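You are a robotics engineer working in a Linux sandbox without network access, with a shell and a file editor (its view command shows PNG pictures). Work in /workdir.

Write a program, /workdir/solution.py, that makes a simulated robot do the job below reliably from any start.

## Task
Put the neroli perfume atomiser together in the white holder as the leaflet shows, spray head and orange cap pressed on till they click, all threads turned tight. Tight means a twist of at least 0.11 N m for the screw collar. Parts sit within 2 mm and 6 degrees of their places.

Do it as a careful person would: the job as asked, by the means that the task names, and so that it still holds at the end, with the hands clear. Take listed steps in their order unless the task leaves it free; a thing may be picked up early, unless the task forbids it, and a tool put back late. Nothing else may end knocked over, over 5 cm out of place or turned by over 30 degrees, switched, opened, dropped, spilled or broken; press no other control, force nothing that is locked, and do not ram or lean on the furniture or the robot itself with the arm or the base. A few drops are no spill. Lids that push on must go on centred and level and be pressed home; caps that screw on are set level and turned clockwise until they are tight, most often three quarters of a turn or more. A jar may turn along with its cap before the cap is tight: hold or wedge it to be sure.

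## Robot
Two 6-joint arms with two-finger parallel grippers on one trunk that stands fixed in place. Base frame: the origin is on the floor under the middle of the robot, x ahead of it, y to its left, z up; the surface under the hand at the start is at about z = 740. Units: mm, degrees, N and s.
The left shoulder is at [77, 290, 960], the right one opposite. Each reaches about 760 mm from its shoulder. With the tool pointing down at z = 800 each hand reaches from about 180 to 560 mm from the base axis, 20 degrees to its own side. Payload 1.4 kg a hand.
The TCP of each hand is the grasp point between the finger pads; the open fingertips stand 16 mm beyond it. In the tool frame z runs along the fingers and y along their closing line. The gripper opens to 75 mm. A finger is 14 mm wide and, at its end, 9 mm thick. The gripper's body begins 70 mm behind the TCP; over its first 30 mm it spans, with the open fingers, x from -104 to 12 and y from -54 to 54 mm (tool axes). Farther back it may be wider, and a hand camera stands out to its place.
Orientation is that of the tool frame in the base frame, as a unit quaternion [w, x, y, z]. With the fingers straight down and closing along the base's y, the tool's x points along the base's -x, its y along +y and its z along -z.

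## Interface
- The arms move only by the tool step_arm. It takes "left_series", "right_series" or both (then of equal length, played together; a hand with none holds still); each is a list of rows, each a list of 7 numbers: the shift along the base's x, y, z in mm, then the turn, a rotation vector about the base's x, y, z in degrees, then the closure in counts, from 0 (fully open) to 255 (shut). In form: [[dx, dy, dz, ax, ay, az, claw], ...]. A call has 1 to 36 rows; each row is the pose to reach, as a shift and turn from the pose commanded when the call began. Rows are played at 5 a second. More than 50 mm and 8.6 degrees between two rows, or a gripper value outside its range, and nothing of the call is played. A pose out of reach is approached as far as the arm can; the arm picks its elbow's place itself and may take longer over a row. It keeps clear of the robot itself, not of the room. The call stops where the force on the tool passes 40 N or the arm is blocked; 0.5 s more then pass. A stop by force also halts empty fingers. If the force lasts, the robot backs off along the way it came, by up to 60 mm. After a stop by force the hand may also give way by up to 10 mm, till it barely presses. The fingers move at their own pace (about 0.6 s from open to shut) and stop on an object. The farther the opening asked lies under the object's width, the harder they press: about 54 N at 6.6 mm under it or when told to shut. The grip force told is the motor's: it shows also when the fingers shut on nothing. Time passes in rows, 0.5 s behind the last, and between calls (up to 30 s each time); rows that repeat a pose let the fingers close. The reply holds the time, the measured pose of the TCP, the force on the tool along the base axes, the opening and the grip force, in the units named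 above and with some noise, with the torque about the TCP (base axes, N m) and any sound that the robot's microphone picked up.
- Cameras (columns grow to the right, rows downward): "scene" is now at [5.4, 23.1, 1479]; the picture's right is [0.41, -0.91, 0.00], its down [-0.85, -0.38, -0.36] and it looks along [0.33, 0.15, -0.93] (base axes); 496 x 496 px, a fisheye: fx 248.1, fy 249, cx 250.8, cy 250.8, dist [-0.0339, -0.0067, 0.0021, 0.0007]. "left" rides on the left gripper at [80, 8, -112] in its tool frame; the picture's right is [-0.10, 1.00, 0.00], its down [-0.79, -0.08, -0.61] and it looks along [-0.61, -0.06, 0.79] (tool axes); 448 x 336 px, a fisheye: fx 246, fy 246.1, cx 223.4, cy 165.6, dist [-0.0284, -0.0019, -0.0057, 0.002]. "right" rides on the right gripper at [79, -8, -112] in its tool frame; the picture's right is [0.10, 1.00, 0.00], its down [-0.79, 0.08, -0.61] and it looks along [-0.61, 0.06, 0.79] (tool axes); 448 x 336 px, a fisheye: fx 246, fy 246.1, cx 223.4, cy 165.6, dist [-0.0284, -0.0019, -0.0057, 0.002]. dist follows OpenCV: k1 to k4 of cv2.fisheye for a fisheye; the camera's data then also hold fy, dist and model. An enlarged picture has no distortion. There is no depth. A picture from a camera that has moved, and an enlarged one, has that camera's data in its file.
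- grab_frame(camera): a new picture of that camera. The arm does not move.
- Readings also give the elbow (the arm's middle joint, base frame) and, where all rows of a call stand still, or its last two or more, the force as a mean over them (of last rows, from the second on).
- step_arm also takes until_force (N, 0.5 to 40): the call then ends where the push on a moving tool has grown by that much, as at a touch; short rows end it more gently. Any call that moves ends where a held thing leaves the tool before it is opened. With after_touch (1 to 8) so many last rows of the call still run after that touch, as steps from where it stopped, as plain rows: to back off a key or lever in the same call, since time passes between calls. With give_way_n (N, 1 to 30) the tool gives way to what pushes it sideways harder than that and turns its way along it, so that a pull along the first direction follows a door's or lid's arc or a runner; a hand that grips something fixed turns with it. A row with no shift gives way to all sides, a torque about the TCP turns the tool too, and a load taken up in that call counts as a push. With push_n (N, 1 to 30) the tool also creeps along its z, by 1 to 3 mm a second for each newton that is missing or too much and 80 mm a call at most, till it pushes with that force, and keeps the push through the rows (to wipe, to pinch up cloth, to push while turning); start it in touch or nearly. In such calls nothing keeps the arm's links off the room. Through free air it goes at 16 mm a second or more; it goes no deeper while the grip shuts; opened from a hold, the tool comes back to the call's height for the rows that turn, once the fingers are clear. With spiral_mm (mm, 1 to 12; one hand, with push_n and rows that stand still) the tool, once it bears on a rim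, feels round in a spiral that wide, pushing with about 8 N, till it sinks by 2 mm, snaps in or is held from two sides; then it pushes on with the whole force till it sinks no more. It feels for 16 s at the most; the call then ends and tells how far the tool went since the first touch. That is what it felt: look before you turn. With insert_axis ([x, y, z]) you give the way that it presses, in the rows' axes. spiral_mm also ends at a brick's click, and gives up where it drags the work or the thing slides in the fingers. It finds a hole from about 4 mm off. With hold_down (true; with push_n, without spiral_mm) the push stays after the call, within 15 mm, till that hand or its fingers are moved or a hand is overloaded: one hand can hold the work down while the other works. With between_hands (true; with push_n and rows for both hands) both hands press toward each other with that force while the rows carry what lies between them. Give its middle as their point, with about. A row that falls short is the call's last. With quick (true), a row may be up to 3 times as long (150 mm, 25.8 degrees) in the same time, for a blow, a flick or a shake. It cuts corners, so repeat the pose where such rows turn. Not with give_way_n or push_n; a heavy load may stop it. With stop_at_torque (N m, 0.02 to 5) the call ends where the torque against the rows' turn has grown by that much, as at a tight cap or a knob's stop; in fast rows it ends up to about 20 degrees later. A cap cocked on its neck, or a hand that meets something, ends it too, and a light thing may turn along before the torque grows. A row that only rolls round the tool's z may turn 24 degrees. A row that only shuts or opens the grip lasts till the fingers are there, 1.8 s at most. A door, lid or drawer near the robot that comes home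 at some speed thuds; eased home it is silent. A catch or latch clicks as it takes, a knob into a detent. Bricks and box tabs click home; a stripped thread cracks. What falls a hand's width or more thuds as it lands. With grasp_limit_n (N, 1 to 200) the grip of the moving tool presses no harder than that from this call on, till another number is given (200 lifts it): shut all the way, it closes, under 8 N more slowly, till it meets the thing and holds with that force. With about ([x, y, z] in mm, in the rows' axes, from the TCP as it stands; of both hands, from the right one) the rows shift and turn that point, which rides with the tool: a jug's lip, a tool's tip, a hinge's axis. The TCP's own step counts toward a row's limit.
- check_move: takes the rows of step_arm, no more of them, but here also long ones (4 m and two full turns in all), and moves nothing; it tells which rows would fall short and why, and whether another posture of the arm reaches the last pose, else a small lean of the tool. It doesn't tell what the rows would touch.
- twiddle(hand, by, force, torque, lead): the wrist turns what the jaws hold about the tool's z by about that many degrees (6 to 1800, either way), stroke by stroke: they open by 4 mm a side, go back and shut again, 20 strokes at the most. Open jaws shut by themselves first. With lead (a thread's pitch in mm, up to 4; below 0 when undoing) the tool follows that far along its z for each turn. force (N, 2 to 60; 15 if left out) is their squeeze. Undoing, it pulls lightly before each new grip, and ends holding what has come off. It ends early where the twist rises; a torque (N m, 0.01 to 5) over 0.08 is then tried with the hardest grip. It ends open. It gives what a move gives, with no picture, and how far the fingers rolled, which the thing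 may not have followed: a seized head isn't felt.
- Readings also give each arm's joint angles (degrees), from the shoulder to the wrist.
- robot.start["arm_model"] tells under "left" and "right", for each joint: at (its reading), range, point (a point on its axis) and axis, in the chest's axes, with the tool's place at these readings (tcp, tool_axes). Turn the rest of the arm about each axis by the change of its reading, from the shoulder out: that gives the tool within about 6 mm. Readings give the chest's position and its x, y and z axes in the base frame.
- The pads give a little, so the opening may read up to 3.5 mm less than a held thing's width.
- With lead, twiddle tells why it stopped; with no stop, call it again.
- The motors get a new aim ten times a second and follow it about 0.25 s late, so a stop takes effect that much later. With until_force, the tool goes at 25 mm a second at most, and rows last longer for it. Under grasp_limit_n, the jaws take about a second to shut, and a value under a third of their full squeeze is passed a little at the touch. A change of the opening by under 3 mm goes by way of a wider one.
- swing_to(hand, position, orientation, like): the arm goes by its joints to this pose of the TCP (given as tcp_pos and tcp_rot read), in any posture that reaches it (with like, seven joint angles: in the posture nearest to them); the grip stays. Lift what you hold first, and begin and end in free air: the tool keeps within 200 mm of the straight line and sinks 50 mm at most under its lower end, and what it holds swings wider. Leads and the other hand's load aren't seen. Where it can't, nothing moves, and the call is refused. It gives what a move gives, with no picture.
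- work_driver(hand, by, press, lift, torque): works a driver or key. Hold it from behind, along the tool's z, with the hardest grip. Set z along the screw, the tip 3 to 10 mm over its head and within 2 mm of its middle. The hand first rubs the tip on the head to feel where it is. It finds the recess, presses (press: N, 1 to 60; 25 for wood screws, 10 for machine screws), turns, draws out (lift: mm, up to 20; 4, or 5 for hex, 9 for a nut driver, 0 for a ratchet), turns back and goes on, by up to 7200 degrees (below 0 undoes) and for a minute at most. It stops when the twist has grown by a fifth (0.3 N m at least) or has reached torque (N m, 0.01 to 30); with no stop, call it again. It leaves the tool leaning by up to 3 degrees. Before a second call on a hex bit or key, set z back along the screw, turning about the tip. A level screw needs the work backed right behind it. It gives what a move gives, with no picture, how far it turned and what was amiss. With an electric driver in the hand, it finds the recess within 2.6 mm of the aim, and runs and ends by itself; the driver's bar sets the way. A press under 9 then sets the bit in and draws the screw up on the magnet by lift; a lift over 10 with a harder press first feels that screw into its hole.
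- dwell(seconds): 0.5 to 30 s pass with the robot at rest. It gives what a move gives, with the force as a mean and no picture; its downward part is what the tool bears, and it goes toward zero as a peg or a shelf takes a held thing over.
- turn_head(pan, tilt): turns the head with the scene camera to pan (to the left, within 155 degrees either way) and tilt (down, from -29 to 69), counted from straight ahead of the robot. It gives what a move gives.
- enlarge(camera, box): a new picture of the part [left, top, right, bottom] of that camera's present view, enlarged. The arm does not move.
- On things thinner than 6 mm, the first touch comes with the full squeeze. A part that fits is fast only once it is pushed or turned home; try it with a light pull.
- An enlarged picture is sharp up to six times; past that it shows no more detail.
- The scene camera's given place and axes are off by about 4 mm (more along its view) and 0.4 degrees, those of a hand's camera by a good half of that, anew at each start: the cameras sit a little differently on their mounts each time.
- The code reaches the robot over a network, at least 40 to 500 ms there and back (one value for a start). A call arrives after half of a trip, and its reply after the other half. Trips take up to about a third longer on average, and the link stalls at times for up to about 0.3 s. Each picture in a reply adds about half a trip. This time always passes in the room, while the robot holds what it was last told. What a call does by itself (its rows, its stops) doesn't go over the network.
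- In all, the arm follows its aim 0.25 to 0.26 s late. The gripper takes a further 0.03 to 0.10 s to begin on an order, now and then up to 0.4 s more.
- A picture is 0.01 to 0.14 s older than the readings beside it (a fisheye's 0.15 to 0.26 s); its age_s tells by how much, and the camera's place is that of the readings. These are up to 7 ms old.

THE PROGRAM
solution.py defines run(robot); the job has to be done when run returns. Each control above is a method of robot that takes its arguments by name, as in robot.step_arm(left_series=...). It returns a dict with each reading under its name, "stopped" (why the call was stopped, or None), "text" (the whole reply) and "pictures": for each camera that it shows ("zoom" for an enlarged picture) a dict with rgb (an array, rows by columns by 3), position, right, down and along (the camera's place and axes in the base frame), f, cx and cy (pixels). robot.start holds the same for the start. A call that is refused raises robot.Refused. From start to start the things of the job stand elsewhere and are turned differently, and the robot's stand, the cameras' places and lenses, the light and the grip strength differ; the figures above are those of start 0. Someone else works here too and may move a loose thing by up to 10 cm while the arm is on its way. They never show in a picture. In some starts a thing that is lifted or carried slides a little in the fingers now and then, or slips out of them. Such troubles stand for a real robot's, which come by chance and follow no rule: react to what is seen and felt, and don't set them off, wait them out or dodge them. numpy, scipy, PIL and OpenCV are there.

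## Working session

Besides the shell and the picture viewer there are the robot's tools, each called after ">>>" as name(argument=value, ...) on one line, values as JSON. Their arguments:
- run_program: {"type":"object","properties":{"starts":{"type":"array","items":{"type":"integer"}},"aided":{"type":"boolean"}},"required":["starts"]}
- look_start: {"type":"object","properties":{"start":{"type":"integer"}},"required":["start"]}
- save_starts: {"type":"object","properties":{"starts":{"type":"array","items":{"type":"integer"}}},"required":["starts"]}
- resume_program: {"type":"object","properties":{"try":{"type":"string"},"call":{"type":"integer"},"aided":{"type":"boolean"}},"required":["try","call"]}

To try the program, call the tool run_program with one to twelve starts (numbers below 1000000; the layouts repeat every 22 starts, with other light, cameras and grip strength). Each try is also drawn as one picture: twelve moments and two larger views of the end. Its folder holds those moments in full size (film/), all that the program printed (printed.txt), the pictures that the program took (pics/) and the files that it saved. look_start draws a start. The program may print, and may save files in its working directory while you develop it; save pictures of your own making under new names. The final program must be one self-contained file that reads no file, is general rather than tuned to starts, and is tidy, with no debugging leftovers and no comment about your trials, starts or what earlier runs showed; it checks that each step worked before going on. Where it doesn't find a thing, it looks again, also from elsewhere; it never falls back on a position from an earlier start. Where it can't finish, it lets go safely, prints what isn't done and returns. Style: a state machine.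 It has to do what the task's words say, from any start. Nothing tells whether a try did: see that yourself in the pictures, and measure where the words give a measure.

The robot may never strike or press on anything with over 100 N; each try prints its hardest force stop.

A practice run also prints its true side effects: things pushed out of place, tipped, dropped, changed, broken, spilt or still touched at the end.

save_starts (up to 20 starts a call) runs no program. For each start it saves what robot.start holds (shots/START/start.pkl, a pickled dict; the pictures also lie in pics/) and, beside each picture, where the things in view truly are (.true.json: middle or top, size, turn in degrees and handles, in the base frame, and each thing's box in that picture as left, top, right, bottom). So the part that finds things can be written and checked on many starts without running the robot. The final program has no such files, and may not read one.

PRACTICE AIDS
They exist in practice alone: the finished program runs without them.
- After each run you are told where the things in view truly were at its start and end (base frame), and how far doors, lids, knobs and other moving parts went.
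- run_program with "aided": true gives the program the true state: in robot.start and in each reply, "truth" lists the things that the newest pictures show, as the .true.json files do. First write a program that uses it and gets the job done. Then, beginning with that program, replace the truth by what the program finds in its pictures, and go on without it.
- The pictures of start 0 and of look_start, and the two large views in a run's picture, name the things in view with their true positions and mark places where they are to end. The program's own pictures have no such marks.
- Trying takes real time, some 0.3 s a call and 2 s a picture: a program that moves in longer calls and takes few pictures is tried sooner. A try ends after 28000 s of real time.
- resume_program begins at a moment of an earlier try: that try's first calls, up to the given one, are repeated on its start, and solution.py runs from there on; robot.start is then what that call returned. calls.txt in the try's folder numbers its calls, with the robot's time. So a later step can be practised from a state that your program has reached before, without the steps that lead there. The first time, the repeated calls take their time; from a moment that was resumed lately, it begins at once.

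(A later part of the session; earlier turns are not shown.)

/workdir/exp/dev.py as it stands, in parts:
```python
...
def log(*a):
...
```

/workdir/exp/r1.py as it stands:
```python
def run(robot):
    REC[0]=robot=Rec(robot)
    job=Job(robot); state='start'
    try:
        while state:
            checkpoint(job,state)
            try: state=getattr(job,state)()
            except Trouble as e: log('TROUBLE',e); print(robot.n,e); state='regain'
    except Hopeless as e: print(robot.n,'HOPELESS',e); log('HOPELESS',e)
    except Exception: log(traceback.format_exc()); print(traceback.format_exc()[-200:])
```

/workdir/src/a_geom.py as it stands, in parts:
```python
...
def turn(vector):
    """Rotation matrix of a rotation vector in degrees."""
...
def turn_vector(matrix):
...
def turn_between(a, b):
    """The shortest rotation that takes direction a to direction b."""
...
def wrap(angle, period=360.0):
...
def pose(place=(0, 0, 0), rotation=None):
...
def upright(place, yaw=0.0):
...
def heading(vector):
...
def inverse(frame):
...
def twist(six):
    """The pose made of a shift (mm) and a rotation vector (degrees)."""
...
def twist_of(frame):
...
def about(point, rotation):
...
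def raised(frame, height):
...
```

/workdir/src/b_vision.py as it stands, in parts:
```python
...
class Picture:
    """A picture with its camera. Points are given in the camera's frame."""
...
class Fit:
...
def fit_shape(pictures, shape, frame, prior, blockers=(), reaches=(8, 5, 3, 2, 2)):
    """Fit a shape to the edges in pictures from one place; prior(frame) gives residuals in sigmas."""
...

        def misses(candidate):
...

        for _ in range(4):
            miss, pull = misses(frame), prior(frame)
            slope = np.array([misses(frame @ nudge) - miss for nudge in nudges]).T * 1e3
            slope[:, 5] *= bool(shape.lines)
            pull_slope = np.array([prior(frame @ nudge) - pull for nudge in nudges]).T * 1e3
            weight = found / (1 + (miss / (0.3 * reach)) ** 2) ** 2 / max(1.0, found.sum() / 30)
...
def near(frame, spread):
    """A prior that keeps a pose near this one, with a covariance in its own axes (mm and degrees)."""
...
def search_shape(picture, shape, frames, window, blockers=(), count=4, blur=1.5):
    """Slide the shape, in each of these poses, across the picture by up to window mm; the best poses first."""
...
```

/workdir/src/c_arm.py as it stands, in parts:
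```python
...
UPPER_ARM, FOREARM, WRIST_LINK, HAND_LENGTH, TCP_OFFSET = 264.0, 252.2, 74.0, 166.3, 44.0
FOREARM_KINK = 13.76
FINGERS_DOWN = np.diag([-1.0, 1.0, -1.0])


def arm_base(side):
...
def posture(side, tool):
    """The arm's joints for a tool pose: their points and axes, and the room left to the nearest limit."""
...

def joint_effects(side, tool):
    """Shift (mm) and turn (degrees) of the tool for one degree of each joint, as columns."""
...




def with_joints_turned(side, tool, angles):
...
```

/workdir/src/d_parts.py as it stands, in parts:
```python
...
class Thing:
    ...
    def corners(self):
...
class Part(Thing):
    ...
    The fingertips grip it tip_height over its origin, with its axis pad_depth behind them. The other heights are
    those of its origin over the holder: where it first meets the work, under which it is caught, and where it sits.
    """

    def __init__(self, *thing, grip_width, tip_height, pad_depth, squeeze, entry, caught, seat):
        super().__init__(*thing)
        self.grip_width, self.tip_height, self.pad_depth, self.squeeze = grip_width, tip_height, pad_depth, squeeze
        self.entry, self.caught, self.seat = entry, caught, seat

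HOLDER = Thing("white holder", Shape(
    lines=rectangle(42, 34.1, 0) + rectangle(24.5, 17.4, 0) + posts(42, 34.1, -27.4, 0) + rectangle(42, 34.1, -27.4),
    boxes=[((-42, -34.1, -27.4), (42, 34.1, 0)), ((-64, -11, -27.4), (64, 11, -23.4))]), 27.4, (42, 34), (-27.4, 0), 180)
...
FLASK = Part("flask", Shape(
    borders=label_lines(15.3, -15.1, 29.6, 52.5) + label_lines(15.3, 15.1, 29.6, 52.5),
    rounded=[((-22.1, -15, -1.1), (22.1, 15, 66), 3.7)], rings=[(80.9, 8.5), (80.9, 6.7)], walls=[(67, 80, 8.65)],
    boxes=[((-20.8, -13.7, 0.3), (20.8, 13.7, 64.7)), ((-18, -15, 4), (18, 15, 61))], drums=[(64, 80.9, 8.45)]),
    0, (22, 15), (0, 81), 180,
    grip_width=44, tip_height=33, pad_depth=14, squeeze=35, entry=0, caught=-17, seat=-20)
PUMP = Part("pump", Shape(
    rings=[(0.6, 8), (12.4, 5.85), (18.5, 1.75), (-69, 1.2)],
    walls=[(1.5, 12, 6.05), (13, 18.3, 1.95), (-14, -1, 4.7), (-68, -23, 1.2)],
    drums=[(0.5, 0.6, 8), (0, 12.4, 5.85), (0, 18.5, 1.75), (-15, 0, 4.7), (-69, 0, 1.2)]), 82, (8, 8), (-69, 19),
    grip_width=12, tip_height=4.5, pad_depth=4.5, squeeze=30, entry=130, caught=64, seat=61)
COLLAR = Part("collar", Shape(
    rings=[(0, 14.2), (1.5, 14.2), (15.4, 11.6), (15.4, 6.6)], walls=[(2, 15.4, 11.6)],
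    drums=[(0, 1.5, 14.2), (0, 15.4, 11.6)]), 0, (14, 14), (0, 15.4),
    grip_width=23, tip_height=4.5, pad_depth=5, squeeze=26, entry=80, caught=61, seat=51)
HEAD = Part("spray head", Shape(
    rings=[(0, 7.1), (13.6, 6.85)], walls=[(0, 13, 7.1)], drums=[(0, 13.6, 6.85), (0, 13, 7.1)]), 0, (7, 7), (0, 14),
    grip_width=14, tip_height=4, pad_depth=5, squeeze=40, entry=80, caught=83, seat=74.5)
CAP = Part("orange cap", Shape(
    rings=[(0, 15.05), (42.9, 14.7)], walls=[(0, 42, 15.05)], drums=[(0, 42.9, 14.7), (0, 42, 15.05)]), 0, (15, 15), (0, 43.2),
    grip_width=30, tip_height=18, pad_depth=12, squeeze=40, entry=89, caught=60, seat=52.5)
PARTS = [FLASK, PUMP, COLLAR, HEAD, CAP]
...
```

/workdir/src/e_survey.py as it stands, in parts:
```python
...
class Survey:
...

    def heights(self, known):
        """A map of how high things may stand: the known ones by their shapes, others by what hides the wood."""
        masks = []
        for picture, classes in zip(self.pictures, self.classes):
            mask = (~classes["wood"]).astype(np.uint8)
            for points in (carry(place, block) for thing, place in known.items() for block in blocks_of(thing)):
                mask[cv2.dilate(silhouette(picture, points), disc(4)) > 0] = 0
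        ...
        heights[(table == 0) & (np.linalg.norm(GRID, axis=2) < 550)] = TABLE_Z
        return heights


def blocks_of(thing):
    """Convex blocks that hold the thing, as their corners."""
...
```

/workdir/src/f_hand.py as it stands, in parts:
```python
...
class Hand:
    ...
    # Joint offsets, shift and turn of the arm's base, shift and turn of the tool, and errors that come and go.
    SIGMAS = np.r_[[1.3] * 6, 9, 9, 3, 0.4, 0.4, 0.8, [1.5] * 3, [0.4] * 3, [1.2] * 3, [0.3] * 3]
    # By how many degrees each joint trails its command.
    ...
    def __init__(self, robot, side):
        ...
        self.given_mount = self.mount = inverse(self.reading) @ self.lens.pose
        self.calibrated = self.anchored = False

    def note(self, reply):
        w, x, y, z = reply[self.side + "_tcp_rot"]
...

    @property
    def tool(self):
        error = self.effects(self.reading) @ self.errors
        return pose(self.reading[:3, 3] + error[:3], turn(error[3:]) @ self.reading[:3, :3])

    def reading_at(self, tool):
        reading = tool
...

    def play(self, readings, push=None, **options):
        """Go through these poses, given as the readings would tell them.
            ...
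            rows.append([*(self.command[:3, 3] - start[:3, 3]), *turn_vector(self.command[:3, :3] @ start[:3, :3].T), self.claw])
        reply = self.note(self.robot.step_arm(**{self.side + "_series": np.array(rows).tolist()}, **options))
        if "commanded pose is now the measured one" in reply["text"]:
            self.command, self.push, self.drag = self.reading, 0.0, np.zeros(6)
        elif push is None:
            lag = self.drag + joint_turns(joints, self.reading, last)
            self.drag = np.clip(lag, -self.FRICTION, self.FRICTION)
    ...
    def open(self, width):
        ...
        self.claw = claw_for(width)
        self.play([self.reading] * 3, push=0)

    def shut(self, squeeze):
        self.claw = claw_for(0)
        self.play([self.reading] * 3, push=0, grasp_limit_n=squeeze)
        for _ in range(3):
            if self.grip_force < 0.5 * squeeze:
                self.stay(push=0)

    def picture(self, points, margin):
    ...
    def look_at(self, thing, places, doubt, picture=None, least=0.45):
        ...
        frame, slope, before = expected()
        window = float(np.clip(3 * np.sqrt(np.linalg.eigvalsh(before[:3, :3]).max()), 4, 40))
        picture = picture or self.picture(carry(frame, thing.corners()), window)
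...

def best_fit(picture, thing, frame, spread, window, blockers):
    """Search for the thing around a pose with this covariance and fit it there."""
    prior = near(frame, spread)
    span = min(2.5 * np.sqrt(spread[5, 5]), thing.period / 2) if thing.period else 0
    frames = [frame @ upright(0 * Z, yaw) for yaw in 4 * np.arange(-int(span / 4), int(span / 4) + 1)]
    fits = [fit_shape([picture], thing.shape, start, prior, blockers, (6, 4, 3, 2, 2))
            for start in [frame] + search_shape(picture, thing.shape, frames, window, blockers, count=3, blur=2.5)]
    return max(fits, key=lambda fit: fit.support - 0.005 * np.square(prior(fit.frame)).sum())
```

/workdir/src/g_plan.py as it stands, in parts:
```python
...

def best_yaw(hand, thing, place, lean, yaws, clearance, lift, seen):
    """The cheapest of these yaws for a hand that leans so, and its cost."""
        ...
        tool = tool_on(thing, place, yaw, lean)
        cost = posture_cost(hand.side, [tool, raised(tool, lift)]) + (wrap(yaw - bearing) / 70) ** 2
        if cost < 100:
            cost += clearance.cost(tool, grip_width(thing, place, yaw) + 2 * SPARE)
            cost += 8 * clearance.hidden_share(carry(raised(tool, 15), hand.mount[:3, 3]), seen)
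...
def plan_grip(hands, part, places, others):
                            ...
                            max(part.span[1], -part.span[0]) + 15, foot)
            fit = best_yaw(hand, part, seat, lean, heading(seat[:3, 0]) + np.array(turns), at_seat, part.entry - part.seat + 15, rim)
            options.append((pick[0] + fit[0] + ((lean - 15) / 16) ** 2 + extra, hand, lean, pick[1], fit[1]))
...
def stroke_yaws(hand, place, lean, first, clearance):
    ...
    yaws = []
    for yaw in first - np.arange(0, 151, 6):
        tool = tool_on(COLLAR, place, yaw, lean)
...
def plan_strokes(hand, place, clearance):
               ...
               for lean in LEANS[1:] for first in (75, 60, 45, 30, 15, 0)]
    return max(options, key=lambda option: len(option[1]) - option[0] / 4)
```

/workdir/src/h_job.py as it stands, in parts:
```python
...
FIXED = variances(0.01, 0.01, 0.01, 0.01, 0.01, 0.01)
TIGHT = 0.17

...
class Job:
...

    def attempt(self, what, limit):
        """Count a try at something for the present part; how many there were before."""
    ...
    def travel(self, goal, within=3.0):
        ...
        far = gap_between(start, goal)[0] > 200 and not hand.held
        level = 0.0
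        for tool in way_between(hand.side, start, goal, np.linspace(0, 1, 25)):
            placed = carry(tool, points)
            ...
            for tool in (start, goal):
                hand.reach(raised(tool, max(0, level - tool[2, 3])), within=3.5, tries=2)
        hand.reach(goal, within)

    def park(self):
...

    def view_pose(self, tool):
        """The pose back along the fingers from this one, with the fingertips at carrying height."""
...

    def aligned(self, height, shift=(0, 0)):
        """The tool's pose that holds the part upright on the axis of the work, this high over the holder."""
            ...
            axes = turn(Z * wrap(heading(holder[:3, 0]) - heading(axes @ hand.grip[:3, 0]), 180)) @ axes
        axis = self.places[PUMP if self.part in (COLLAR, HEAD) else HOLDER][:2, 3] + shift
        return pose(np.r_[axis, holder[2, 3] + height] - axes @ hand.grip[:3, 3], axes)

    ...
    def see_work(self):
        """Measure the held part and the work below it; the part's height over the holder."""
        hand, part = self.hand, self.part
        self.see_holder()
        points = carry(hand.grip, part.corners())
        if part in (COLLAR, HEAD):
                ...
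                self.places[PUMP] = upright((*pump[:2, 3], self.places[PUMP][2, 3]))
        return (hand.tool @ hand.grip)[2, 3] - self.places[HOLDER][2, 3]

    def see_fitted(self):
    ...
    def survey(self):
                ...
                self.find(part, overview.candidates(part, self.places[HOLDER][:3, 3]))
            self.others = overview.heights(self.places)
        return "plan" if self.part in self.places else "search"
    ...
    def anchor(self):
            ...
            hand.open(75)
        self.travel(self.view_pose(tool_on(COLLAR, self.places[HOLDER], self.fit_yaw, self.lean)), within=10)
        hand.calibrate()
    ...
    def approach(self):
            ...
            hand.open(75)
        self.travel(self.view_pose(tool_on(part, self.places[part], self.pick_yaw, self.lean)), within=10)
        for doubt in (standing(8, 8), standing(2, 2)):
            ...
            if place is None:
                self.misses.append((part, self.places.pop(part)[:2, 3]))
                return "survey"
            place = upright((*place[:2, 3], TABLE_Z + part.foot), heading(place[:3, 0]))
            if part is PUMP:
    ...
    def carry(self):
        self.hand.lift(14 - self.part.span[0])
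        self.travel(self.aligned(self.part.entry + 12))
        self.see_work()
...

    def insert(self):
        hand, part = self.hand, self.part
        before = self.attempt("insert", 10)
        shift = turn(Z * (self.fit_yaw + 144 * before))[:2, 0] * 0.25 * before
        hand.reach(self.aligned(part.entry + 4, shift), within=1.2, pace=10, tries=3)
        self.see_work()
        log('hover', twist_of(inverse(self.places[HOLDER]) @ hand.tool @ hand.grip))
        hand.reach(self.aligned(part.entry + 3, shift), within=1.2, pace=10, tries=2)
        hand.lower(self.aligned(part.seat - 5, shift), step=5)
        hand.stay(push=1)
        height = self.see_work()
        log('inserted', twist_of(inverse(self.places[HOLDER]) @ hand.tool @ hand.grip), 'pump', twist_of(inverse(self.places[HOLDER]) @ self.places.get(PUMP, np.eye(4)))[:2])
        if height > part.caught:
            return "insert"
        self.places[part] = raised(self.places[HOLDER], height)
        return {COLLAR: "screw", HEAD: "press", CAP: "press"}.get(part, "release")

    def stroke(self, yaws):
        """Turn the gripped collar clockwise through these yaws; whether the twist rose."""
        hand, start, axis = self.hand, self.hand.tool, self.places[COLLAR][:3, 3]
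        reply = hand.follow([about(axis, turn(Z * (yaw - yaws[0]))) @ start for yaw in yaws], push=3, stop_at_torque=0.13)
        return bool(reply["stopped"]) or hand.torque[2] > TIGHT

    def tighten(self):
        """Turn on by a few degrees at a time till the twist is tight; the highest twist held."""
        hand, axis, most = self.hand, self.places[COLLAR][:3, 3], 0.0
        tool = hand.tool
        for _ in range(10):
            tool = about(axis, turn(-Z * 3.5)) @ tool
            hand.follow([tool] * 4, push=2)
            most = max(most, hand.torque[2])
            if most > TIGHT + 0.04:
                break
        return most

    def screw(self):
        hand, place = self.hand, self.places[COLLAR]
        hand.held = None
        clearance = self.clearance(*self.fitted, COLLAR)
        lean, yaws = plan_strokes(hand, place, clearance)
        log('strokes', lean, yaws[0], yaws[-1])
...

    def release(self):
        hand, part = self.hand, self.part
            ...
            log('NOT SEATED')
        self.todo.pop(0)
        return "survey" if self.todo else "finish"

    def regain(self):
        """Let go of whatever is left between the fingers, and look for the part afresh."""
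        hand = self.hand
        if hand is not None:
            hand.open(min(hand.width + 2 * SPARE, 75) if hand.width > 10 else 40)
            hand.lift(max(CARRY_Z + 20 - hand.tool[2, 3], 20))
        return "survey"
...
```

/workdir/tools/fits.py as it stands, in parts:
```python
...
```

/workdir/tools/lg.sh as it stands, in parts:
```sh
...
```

```bash
cd /workdir; tools/lg.sh 014_start12 | awk '/== [0-9]+ carry spray head/{p=1} /press spray head/{if(p)exit} p' | cut -c1-175; tools/lg.sh 014_start12 | awk '/== [0-9]+ insert orange/{p=1} /^inserted/{if(p){print;exit}} p' | cut -c1-175
```

```text
== 258 carry spray head t=562
 259 r 3x[2.4 1.9 21.8 0.5 -0.6 -0.2 255.] -> [543.7 38.7 757.3] F[0.4 0.9 -0.6] T[0.0, -0.02, 0.01] w13.1 g33.4
 260 r 5x[-1.5 -3.4 110.6 0.2 -0.9 -0.2 255.] -> [539.5 36.1 859.4] F[-2. -1.6 0.4] T[0.05, -0.04, -0.01] w13.1 g33.4 right hand out of reach, approached as far as the arm can
 261 r 1x[1.7 0.1 6.8 0.7 0. -0.9 255.] -> [543.3 36.8 875.4] F[0.7 0. 0.6] T[-0.01, -0.03, 0.03] w13.1 g33.5
 262 r 12x[-69.4 -8. -0.4 1.3 0.7 -55.2 255.] -> [472.3 27.6 863.3] F[-0.2 -0.8 -0.8] T[0.01, -0.03, 0.0] w13.1 g34.0
 263 r 1x[3.1 -1.5 11.3 0.5 -0.9 0.6 255.] -> [474.3 27.8 874.3] F[-0.2 -0.2 0.] T[0.02, 0.0, -0.02] w13.1 g32.8
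 264 r 1x[1.1 -1. 1.8 0.1 -0.2 0.3 255.] -> [473.3 26.3 873.2] F[-0.3 -1. -0.5] T[0.01, 0.0, 0.0] w13.1 g33.4
 265 r 1x[0.8 -0.7 1.8 0.1 -0.2 0.2 255.] -> [475.3 24.9 874.9] F[0.1 0.6 0.4] T[0.03, 0.02, -0.02] w13.1 g33.6
 266 r 1x[-1.1 1.6 1.2 0. -0.2 0.2 255.] -> [474.7 26.7 878.2] F[3. 1.5 0.4] T[-0.01, 0.07, 0.0] w13.1 g34.2
 267 r 1x[0.5 -1.6 -5.7 -0.3 0.5 -0.1 255.] -> [476.1 25.8 877.7] F[0.8 0.7 0.6] T[0.0, 0.01, 0.03] w13.1 g34.0
 268 fit white holder s=0.92 n=119 d=[-0.6 -1.6 -0.7 -0.2 -0. -0.1] sig=[1.5 1.6 1.3 0.4 0.3 0.3] f=520 dist=184
 269 fit spray head s=0.78 n=123 d=[-0.2 1.1 -0.4 0.1 0.1 -0.] sig=[0.9 2.9 2.8 4. 1.3 1.2] f=973 dist=141
 269 fit pump s=0.60 n=149 d=[-1.1 1. -0.8 -0. -0.4 -0.] sig=[0.7 0.9 0.5 0.3 0.3 0.3] f=973 dist=147
== 269 insert spray head t=580
 270 r 3x[-3.6 0.3 -13.4 -0.6 -0.1 0. 255.] -> [473.1 25.3 866.] F[-0.5 0.1 0.7] T[0.01, 0.01, 0.02] w13.1 g33.5
 271 r 1x[2.5 1.4 6.8 0.5 -0.6 -0.2 255.] -> [473.5 25.4 866.9] F[0.2 -0.3 -0.1] T[0.04, 0.0, 0.01] w13.1 g33.4
 272 r 1x[0.2 -0.1 0.9 0.1 -0.1 -0.1 255.] -> [473.6 25.3 866.4] F[0. -0.1 -0.4] T[-0.01, -0.03, -0.01] w13.1 g34.0
 273 fit white holder s=0.49 n=238 d=[1.2 0. -0.3 0.1 -0.1 0.1] sig=[0.7 0.7 0.7 0.2 0.2 0.2] f=524 dist=180
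 274 fit spray head s=0.80 n=159 d=[0. -0.9 0.3 -0.2 0.3 -0.] sig=[0.9 3. 2.8 4. 1.3 1.2] f=1227 dist=142
 274 fit pump s=0.68 n=195 d=[-0.9 1.1 0.3 -0.1 0. 0.] sig=[0.7 0.7 0.4 0.3 0.3 0.2] f=1227 dist=145
hover [0.8 -3.4 84.8 1.1 -2.2 -144.1]
 275 r 1x[-0.8 2.7 -5.7 -0.4 0.2 -0. 255.] -> [473.5 28.5 867.3] F[0.3 0.4 -0.3] T[0.0, 0.05, 0.02] w13.1 g33.7
 276 r 1x[0.1 -0.5 -1.2 -0.1 0.1 -0.2 255.] -> [473.2 27.5 865.9] F[-0.7 -0.1 -0.7] T[0.03, 0.03, -0.01] w13.1 g33.7
 277 r 2x[0.4 -0.1 -4.2 0. 0. 0.2 255.] {uf: 12} -> [475.7 27.6 862.8] F[1. 1.6 -0.2] T[0.05, -0.01, -0.05] w13.1 g33.5
 278 r 3x[-0.3 0.7 -3.1 -0. 0. 0.1 255.] {uf: 12} -> [476.6 29.7 859.1] F[0.4 0.9 0.9] T[-0.04, -0.01, -0.01] w13.1 g33.7
 279 r 3x[-0.9 -0.6 -2.4 0. -0. 0. 255.] {uf: 12} -> [476.9 29.7 856.8] F[0.8 0.2 -0.5] T[0.01, 0.02, -0.04] w13.1 g33.3
 280 r 3x[0.3 0.4 -1.1 0.1 -0.1 -0. 255.] {uf: 12} -> [475.9 30.4 855.2] F[-0.4 0.4 0.3] T[-0.02, 0.03, -0.02] w13.1 g33.2
 281 r 3x[2. 0.2 2.3 0.2 -0.3 -0.1 255.] {uf: 12} -> [476.4 30.1 855.2] F[-0.2 0.8 -0.6] T[-0.01, -0.02, -0.02] w13.1 g33.7
 282 r 3x[-5.5 -4.1 -9.8 -1.2 1.6 -0. 255.] {uf: 12} -> [474.6 28.6 852.6] F[0.9 1.8 0.2] T[0.01, -0.04, 0.01] w13.1 g34.1
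 283 r 2x[7. 5.1 4.1 1.6 -2.1 0. 255.] -> [478.7 31.2 853.1] F[-0.8 0.9 -0.1] T[-0.02, 0.0, 0.01] w13.1 g33.3
 284 fit white holder s=0.68 n=274 d=[-0.9 -0.5 0.2 -0. 0. -0.] sig=[0.9 0.9 0.9 0.3 0.3 0.3] f=481 dist=164
 285 fit spray head s=0.70 n=109 d=[-0. 0.8 -0.2 -0.7 1.1 0.] sig=[0.9 2.9 2.8 4. 1.3 1.2] f=1322 dist=141
 285 fit pump s=0.54 n=228 d=[0.6 -1.1 -0.3 0.2 0. 0.] sig=[0.6 0.7 0.3 0.3 0.3 0.2] f=1322 dist=132
inserted [8.2 -9.1 71.1 2.7 -2.5 -144.] pump [-1.1 0.4]
== 346 insert orange cap t=728
 347 r 2x[-0.5 1. -12.9 0.2 -0.6 -0. 255.] -> [470.5 25.7 888.6] F[2.2 1.4 0.6] T[-0.05, 0.05, -0.02] w28.6 g35.7
 348 r 1x[1.8 -1.3 3.3 0.7 -0.6 -0.1 255.] -> [470.9 24.6 885.6] F[0.1 -0.6 -0.2] T[-0.01, -0.01, 0.0] w28.6 g35.8
 349 r 1x[0.2 0.4 2.5 0.3 -0.2 0.2 255.] -> [471.4 24.6 886.1] F[0. -0.2 -0.2] T[0.01, 0.01, -0.01] w28.6 g35.5
 350 fit white holder s=0.79 n=198 d=[-0.6 -1.1 0.3 -0. -0. -0.1] sig=[0.9 0.8 0.8 0.3 0.3 0.3] f=579 dist=202
 351 fit orange cap s=0.77 n=315 d=[0. 0. -0. -0. 0. -0.] sig=[1.9 3. 2.8 3.5 2.2 1.2] f=898 dist=145
hover [-0.1 0.8 89.7 -0. 0.4 -108.5]
 352 r 1x[0.8 -0.1 1.4 0.2 -0.2 -0.1 255.] -> [471.6 24.7 886.9] F[0.3 -0.1 -1.2] T[-0.02, 0.0, 0.01] w28.6 g35.8
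 353 r 2x[0.2 -0.2 -11. -0.3 0.3 0.1 255.] {uf: 12} -> [472.6 25.5 883.3] F[0.6 0.7 -0.5] T[0.01, 0.01, -0.02] w28.6 g35.2
 354 r 2x[0.1 0.1 -3.8 -0. 0. 0. 255.] {uf: 12} -> [472.4 25.5 880.4] F[-1. -0.3 1.] T[-0.05, -0.01, 0.01] w28.6 g35.3
 355 r 2x[0.1 0.1 -2.9 -0. 0. 0. 255.] {uf: 12} -> [473.2 25.6 876.4] F[0.4 -0.6 0.1] T[-0.01, 0.01, 0.01] w28.6 g35.4
 356 r 2x[-0.1 0.4 -4. -0. 0. 0. 255.] {uf: 12} -> [472.9 26.6 872.6] F[0.3 0.5 -0.9] T[0.01, 0.0, -0.01] w28.6 g35.5
 357 r 2x[0.2 -0. -3.8 -0. 0. -0. 255.] {uf: 12} -> [473.7 25.4 868.5] F[-0.8 -0.9 0.2] T[-0.02, 0.02, -0.01] w28.6 g35.2
 358 r 2x[-0.6 1. -4.1 0. 0. 0.1 255.] {uf: 12} -> [472.4 26.6 863.3] F[-0.8 -1.6 -0.6] T[0.01, 0.02, -0.02] w28.6 g35.8
 359 r 2x[0.5 -0.3 -5.2 -0.1 -0.1 -0.2 255.] {uf: 12} -> [474.1 27.6 862.1] F[-0.2 0.8 1.] T[-0.01, 0.06, -0.03] w28.6 g35.6
 360 r 2x[-5.5 -4.1 -10.8 -1.3 1.6 0. 255.] {uf: 12} -> [473.3 28.3 862.] F[0.1 -1. 4.4] T[-0.08, 0.09, 0.0] w28.6 g34.7
 361 r 2x[2.7 4.3 8. 1.1 -1.2 0.2 255.] -> [473. 29.1 862.5] F[0.4 0.3 2.6] T[-0.02, 0.12, -0.01] w28.6 g35.3
 362 fit white holder s=0.73 n=295 d=[0.6 1.2 -0.5 0.1 -0. 0.1] sig=[0.9 0.9 0.9 0.3 0.3 0.3] f=531 dist=180
 363 fit orange cap s=0.78 n=262 d=[0.1 0.3 -0.1 -0. 0.2 -0.] sig=[1.9 3. 2.8 3.5 2.2 1.2] f=898 dist=145
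inserted [4. -2.4 66.8 0.2 -1.3 -108.2] pump [-1. 1.]
```

```bash
cd /workdir; tools/py - <<'E'
def edit(p,*pairs):
    s=open(p).read()
    for a,b in pairs:
        assert a in s,(p,a)
        s=s.replace(a,b)
    open(p,'w').write(s)
def between(p,a,b,new):
    s=open(p).read(); i=s.index(a); j=s.index(b,i) if b else len(s); open(p,'w').write(s[:i]+new+s[j:])
open('tools/ed.py','w').write('''def edit(p,*pairs):
    p='/workdir/'+p; s=open(p).read()
    for a,b in pairs:
        assert s.count(a)==1,(p,s.count(a),a)
        s=s.replace(a,b)
    open(p,'w').write(s)
def between(p,a,b,new):
    p='/workdir/'+p; s=open(p).read(); assert s.count(a)==1,(p,s.count(a),a); i=s.index(a); j=s.index(b,i) if b else len(s); open(p,'w').write(s[:i]+new+s[j:])
''')
# ---- parts
edit('src/d_parts.py',
('''    those of its origin over the holder: where it first meets the work, under which it is caught, and where it sits.
''','''    those of its origin over the holder: where it clears the work, where it enters a close fit, under which it has
    entered that, and where it sits.
'''),
('squeeze, entry, caught, seat):','squeeze, clear, entry, caught, seat):'),
('self.entry, self.caught, self.seat = entry, caught, seat','self.clear, self.entry, self.caught, self.seat = clear, entry, caught, seat'),
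('entry=0, caught=-17','clear=0, entry=0, caught=-17'),
('entry=130, caught=64','clear=130, entry=78, caught=64'),
('tip_height=4.5, pad_depth=5, squeeze=26, entry=80','tip_height=6.5, pad_depth=4.5, squeeze=28, clear=80, entry=66'),
('entry=80, caught=83, seat=74.5','clear=80, entry=80, caught=81, seat=75'),
('entry=89, caught=60','clear=89, entry=66.5, caught=60'))
# ---- arm silhouettes, plate
edit('src/c_arm.py',('''def joint_effects(''','''def arm_blocks(side, tool):
    """Convex blocks that hold the arm's links and its hand, as their corners."""
    cube = 60 * np.array(list(itertools.product((-1, 1), repeat=3)))
    points = [arm_base(side) - 80 * Z, *posture(side, tool)[0][1:5], *carry(tool, [(-50, 0, -80), (50, 0, -100), (0, 0, -25)])]
    return [np.r_[a + cube, b + cube] for a, b in zip(points, points[1:])]


def joint_effects('''))
edit('src/e_survey.py',
('''    def heights(self, known):
        """A map of how high things may stand: the known ones by their shapes, others by what hides the wood."""
        masks = []
''','''    def heights(self, known, hands):
        """A map of how high other things than the known ones may stand, by how much of the wood they hide."""
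        blocks = [carry(place, block) for thing, place in known.items() for block in blocks_of(thing)]
        blocks += [block for hand in hands for block in arm_blocks(hand.side, hand.reading)]
        masks = []
'''),
("for points in (carry(place, block) for thing, place in known.items() for block in blocks_of(thing)):","for points in blocks:"),
("        return heights\n","        heights[(GRID[..., 0] < PLATE_FRONT) & (np.abs(GRID[..., 1]) < PLATE_HALF_WIDTH)] = PLATE_TOP\n        return heights\n"))
edit('src/c_arm.py',("FOREARM_KINK = 13.76\n","FOREARM_KINK = 13.76\n# The plate that the arms stand on, with the margin that they keep from it.\nPLATE_FRONT, PLATE_HALF_WIDTH, PLATE_TOP = 182.0, 450.0, 866.0\n"))
# ---- hand
edit('src/f_hand.py',
("np.r_[[1.3] * 6, 9, 9, 3,","np.r_[[1.3] * 3, [2.2] * 3, 9, 9, 3,"),
('''        elif push is None:
''','''        elif reply["stopped"] or "out of reach" in reply["text"]:
            self.command, self.push, self.drag = with_joints_turned(self.side, self.reading, self.sag), 0.0, np.zeros(6)
        elif push is None:
'''),
('''        reply = self.note(self.robot.step_arm(**{self.side + "_series": np.array(rows).tolist()}, **options))
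''','''        reply = self.step(rows, **options)
'''),
('''    def play(self,''','''    def step(self, rows, **options):
        return self.note(self.robot.step_arm(**{self.side + "_series": np.array(rows).tolist()}, **options))

    def play(self,'''),
('''        self.play([self.reading] * 3, push=0)

''','''        self.step([[0] * 6 + [self.claw]] * 3)

'''),
('''        self.play([self.reading] * 3, push=0, grasp_limit_n=squeeze)
        for _ in range(3):
            if self.grip_force < 0.5 * squeeze:
                self.stay(push=0)
''','''        for _ in range(4):
            self.step([[0] * 6 + [self.claw]] * 3, grasp_limit_n=squeeze)
            if self.grip_force > 0.5 * squeeze:
                break
'''),
("eigvalsh(before[:3, :3]).max()), 4, 40))","eigvalsh(before[:3, :3]).max()), 4, 55))"),
("        self.calibrated = self.anchored = False\n","        self.calibrated = self.anchored = False\n        self.shunned = []\n"))
between('src/f_hand.py','def best_fit(',None,'''def best_fit(picture, thing, frame, spread, window, blockers):
    """Search for the thing around a pose with this covariance and fit it there; more widely if that goes badly."""
    prior, fits = near(frame, spread), []
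    for sigmas, count, reaches in ((2.5, 3, (6, 4, 3, 2, 2)), (4.5, 6, (12, 8, 5, 3, 2, 2))):
        steps = int(min(sigmas * np.sqrt(spread[5, 5]), thing.period / 2) / 3) if thing.period else 0
        frames = [frame @ upright(0 * Z, 3 * step) for step in range(-steps, steps + 1)]
        starts = [frame] + search_shape(picture, thing.shape, frames, window, blockers, count=count, blur=2.5)
        fits += [fit_shape([picture], thing.shape, start, prior, blockers, reaches) for start in starts]
        best = max(fits, key=lambda fit: fit.support - 0.005 * np.square(prior(fit.frame)).sum())
        if best.support > 0.62:
            break
    return best
''')
# ---- plan
edit('src/g_plan.py',
('''        cost = posture_cost(hand.side, [tool, raised(tool, lift)]) + (wrap(yaw - bearing) / 70) ** 2
        if cost < 100:
''','''        cost = posture_cost(hand.side, [tool, raised(tool, max(lift, CARRY_Z - tool[2, 3]))]) + (wrap(yaw - bearing) / 70) ** 2
        if cost < 100:
            cost += sum(6 * np.exp(-(angle / 20) ** 2) for distance, angle in (gap_between(tool, bad) for bad in hand.shunned)
                        if distance < 190)
'''),
("part.entry - part.seat + 15","part.clear - part.seat + 15"),
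("first - np.arange(0, 151, 6)","first - np.arange(0, 151, 5)"),
("len(option[1]) - option[0] / 4","len(option[1]) - option[0] / 3"),
('''def best_yaw(''','''def view_pose(side, tool):
    """A pose back along the fingers from this one, at carrying height; it leans less if the arm needs that."""
    upward = turn_vector(turn_between(tool[:3, 2], -Z))
    turned = [about(tool[:3, 3], turn(share * upward)) @ tool for share in (0, 0.25, 0.5, 0.75)]
    views = [view @ pose(Z * max(CARRY_Z + 20 - view[2, 3], 40) / view[2, 2]) for view in turned]
    return max(views, key=lambda view: min(posture(side, view)[2], 14))


def best_yaw('''))
# ---- job
between('src/h_job.py','    def view_pose(self','    def aligned(','')
edit('src/h_job.py',
("self.view_pose(tool_on(COLLAR","view_pose(hand.side, tool_on(COLLAR"),
("self.view_pose(tool_on(part","view_pose(hand.side, tool_on(part"),
("overview.heights(self.places)","overview.heights(self.places, self.hands)"),
("        hand.reach(goal, within)\n","        hand.reach(goal, within, pace)\n"),
("within=3.5, tries=2)","within=3.5, pace=pace, tries=2)"),
("        level = 0.0\n","        level, pace = 0.0, 20.0 if hand.held else 40.0\n"),
("self.aligned(self.part.entry + 12)","self.aligned(self.part.clear + 12)"),
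("                self.misses.append((part, self.places.pop(part)[:2, 3]))\n                return \"survey\"\n","                self.misses.append((part, self.places.pop(part)[:2, 3]))\n                raise Trouble(f\"the {part.name} isn't where it was seen\")\n"),
("        if hand is not None:\n            hand.open(","        if hand is not None:\n            hand.shunned.append(hand.tool)\n            hand.open("),
("        self.todo.pop(0)\n","        self.todo.pop(0)\n        for hand in self.hands:\n            hand.shunned.clear()\n"),
("TIGHT = 0.17","TIGHT, PITCH = 0.2, 3.0"),
('''the part's height over the holder."""
        hand, part = self.hand, self.part
        self.see_holder()
        points''','''how far the part is off the work's axis, and how high."""
        hand, part = self.hand, self.part
        self.see_holder()
        points'''),
("        return (hand.tool @ hand.grip)[2, 3] - self.places[HOLDER][2, 3]\n","        place = (hand.tool @ hand.grip)[:3, 3]\n        return np.linalg.norm(place[:2] - self.axis), place[2] - self.places[HOLDER][2, 3]\n"),
('''        axis = self.places[PUMP if self.part in (COLLAR, HEAD) else HOLDER][:2, 3] + shift
        return pose(np.r_[axis,''','''        return pose(np.r_[self.axis + shift,'''),
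('''    def attempt(self''','''    @property
    def axis(self):
        """Where the present part is to go on."""
        return self.places[PUMP if self.part in (COLLAR, HEAD) else HOLDER][:2, 3]

    def attempt(self'''))
between('src/h_job.py','    def insert(self)','    def release(self)','''    def insert(self):
        hand, part = self.hand, self.part
        before = self.attempt("insert", 12)
        shift = turn(Z * (self.fit_yaw + 144 * before))[:2, 0] * 0.15 * before
        above = self.aligned(part.entry + 4, shift)
        if hand.tool[2, 3] > above[2, 3] + 10:
            hand.reach(self.aligned(part.clear + 5), within=2, pace=10, tries=3)
            hand.lower(above)
        hand.reach(above, within=1.2, pace=10, tries=3)
        self.see_work()
        log('hover', twist_of(inverse(self.places[HOLDER]) @ hand.tool @ hand.grip))
        hand.reach(self.aligned(part.entry + 2.5, shift), within=0.9, pace=10)
        hand.lower(self.aligned(part.seat - 5, shift), step=3.5)
        hand.stay(push=1)
        off, height = self.see_work()
        log('inserted', off, twist_of(inverse(self.places[HOLDER]) @ hand.tool @ hand.grip), 'pump', twist_of(inverse(self.places[HOLDER]) @ self.places.get(PUMP, np.eye(4)))[:2])
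        if height > part.caught or off > (4 if part in (FLASK, PUMP) else 2.2):
            return "back_off"
        self.places[part] = raised(self.places[HOLDER], height)
        return {COLLAR: "screw", HEAD: "press", CAP: "press"}.get(part, "release")

    def back_off(self):
        """Lift the part straight off the work, for another try."""
        hand, part = self.hand, self.part
        place = (hand.tool @ hand.grip)[:3, 3]
        height = part.clear if np.linalg.norm(place[:2] - self.axis) > 5 else part.entry
        hand.stay(push=0)
        hand.lift(max(self.places[HOLDER][2, 3] + height + 5 - place[2], 4))
        return "insert"

    def stroke(self, yaws):
        """Turn the gripped collar clockwise through these yaws, the last way to its seat in steps; the highest twist."""
        hand, place = self.hand, self.places[COLLAR]
        tools = [about(place[:3, 3], turn(Z * (yaw - yaws[0]))) @ hand.tool for yaw in yaws]
        loose = (place[2, 3] - self.places[HOLDER][2, 3] - COLLAR.seat - 0.7) / PITCH * 360
        swift = max(1, sum(yaws[0] - yaw < loose for yaw in yaws))
        hand.follow(tools[:swift], push=3)
        for tool in tools[swift:]:
            hand.follow([tool] * 3, push=2)
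            if hand.torque[2] > TIGHT:
                break
        return hand.torque[2]

    def screw(self):
        hand, place = self.hand, self.places[COLLAR]
        hand.held = None
        clearance = self.clearance(*self.fitted, COLLAR)
        lean, yaws = plan_strokes(hand, place, clearance)
        log('strokes', lean, yaws[0], yaws[-1])
        now = stroke_yaws(hand, place, self.lean, self.fit_yaw, clearance) or [self.fit_yaw]
        for _ in range(24):
            twist_held = self.stroke(now)
            hand.open(40)
            height = self.see_fitted()
            log('stroke', twist_held, height, self.robot.truth.get('screw collar', {}).get('yaw'), self.robot.truth.get('screw collar', {}).get('centre'))
            if twist_held > TIGHT and height is not None and height < COLLAR.seat + 1.2:
                return "release"
            yaw = heading(hand.tool[:3, 1]) - 90
            back = wrap(yaws[0] - yaw - 60) + 60
            shares = np.linspace(0, 1, int(np.hypot(back, lean - self.lean) / 7) + 3)[1:]
            hand.follow([tool_on(COLLAR, place, yaw + back * share, self.lean + (lean - self.lean) * share) for share in shares])
            self.lean, now = lean, yaws
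            hand.reach(tool_on(COLLAR, place, yaws[0], lean), within=2, tries=2)
            hand.shut(COLLAR.squeeze)
        raise Hopeless("the collar doesn't get tight")

    def press(self):
        hand, start, heard = self.hand, self.hand.reading, False
        for push in (7, 11, 15, 19, 23):
            reply = hand.play([start] * 5, push=push)
            heard = "snap" in reply["text"] or "click" in reply["text"]
            if heard or reply["stopped"] or np.linalg.norm((hand.reading - start)[:2, 3]) > 3 + push / 4:
                break
        hand.stay(push=1)
        log('pressed', push, heard)
        return "release" if heard else "back_off"

''')
E
cat > /tmp/v1.py <<'E'
from fits import *
f=fits('014_start1')[0]; P=Picture(f['pic']); sp=f['spread']*1.5
import time; t=time.time(); r=best_fit(P,HOLDER,f['frame'],sp,40,f['blockers']); print(r.support,twist_of(inverse(f['frame'])@r.frame),time.time()-t)
E
tools/py /tmp/v1.py; tools/lg.sh 014_start12 | grep -A3 "press orange" | cut -c1-170 | head -8;  tools/lg.sh 014_start12 | grep -A4 "press spray" | cut -c1-170 | tail -5; tools/dev.sh exp/r1.py
```

```text
0.7955195307731628 [-13.69  -9.48   2.28  -1.06  -3.    -7.42] 0.5331971645355225
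== 414 press orange cap t=838
 415 r 5x[-23. -17.5 -34.9 -4.9 6.1 -0.1 255.] -> [471.5 26.1 847.7] F[-1.3 -1.8 7.5] T[0.0, 0.01, 0.0] w28.6 g35.4
 416 r 5x[-18.7 -15.9 -21.2 -3.7 4.5 -0.3 255.] -> [470.9 23.8 845.6] F[-0.9 -0.7 11.3] T[-0.08, 0.01, 0.02] w28.6 g35.6 heard: snap
 417 r 5x[41.2 32. 58.5 8.3 -10.3 -0.1 255.] -> [472.4 24.9 848.5] F[-0.5 0.1 1.5] T[-0.04, 0.03, 0.0] w28.2 g34.5
== 304 press spray head t=653
 305 r 5x[-24.2 -18.9 -37.8 -5.1 6.7 -0.1 255.] -> [468.5 22.9 859.] F[-1.9 -0.6 7.3] T[0.06, -0.06, 0.01] w13.1 g33.4
 306 r 5x[-21. -16.5 -23. -3.9 5.1 -0. 255.] -> [467.1 22. 854.8] F[1. 1. 9.] T[0.03, -0.02, -0.02] w13.1 g33.3 heard: snap
 307 r 5x[43.5 34.2 59. 9. -11.1 0.1 255.] -> [468.8 23.9 857.8] F[0.4 0.5 1.] T[0.01, -0.01, 0.0] w13.1 g33.7
pressed 12 True
```

```bash
cd /workdir; ls; wc -l src/*.py exp/*.py
```

```text
__pycache__
exp
pics
runs
shots
solution.py
src
start0
tools
   98 src/a_geom.py
  258 src/b_vision.py
   68 src/c_arm.py
  113 src/d_parts.py
  201 src/e_survey.py
  274 src/f_hand.py
  116 src/g_plan.py
  329 src/h_job.py
   49 exp/base.py
   77 exp/dev.py
   29 exp/e1.py
   18 exp/e2.py
   31 exp/e3.py
   15 exp/e4.py
   10 exp/r1.py
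   21 exp/r2.py
 1707 total
```

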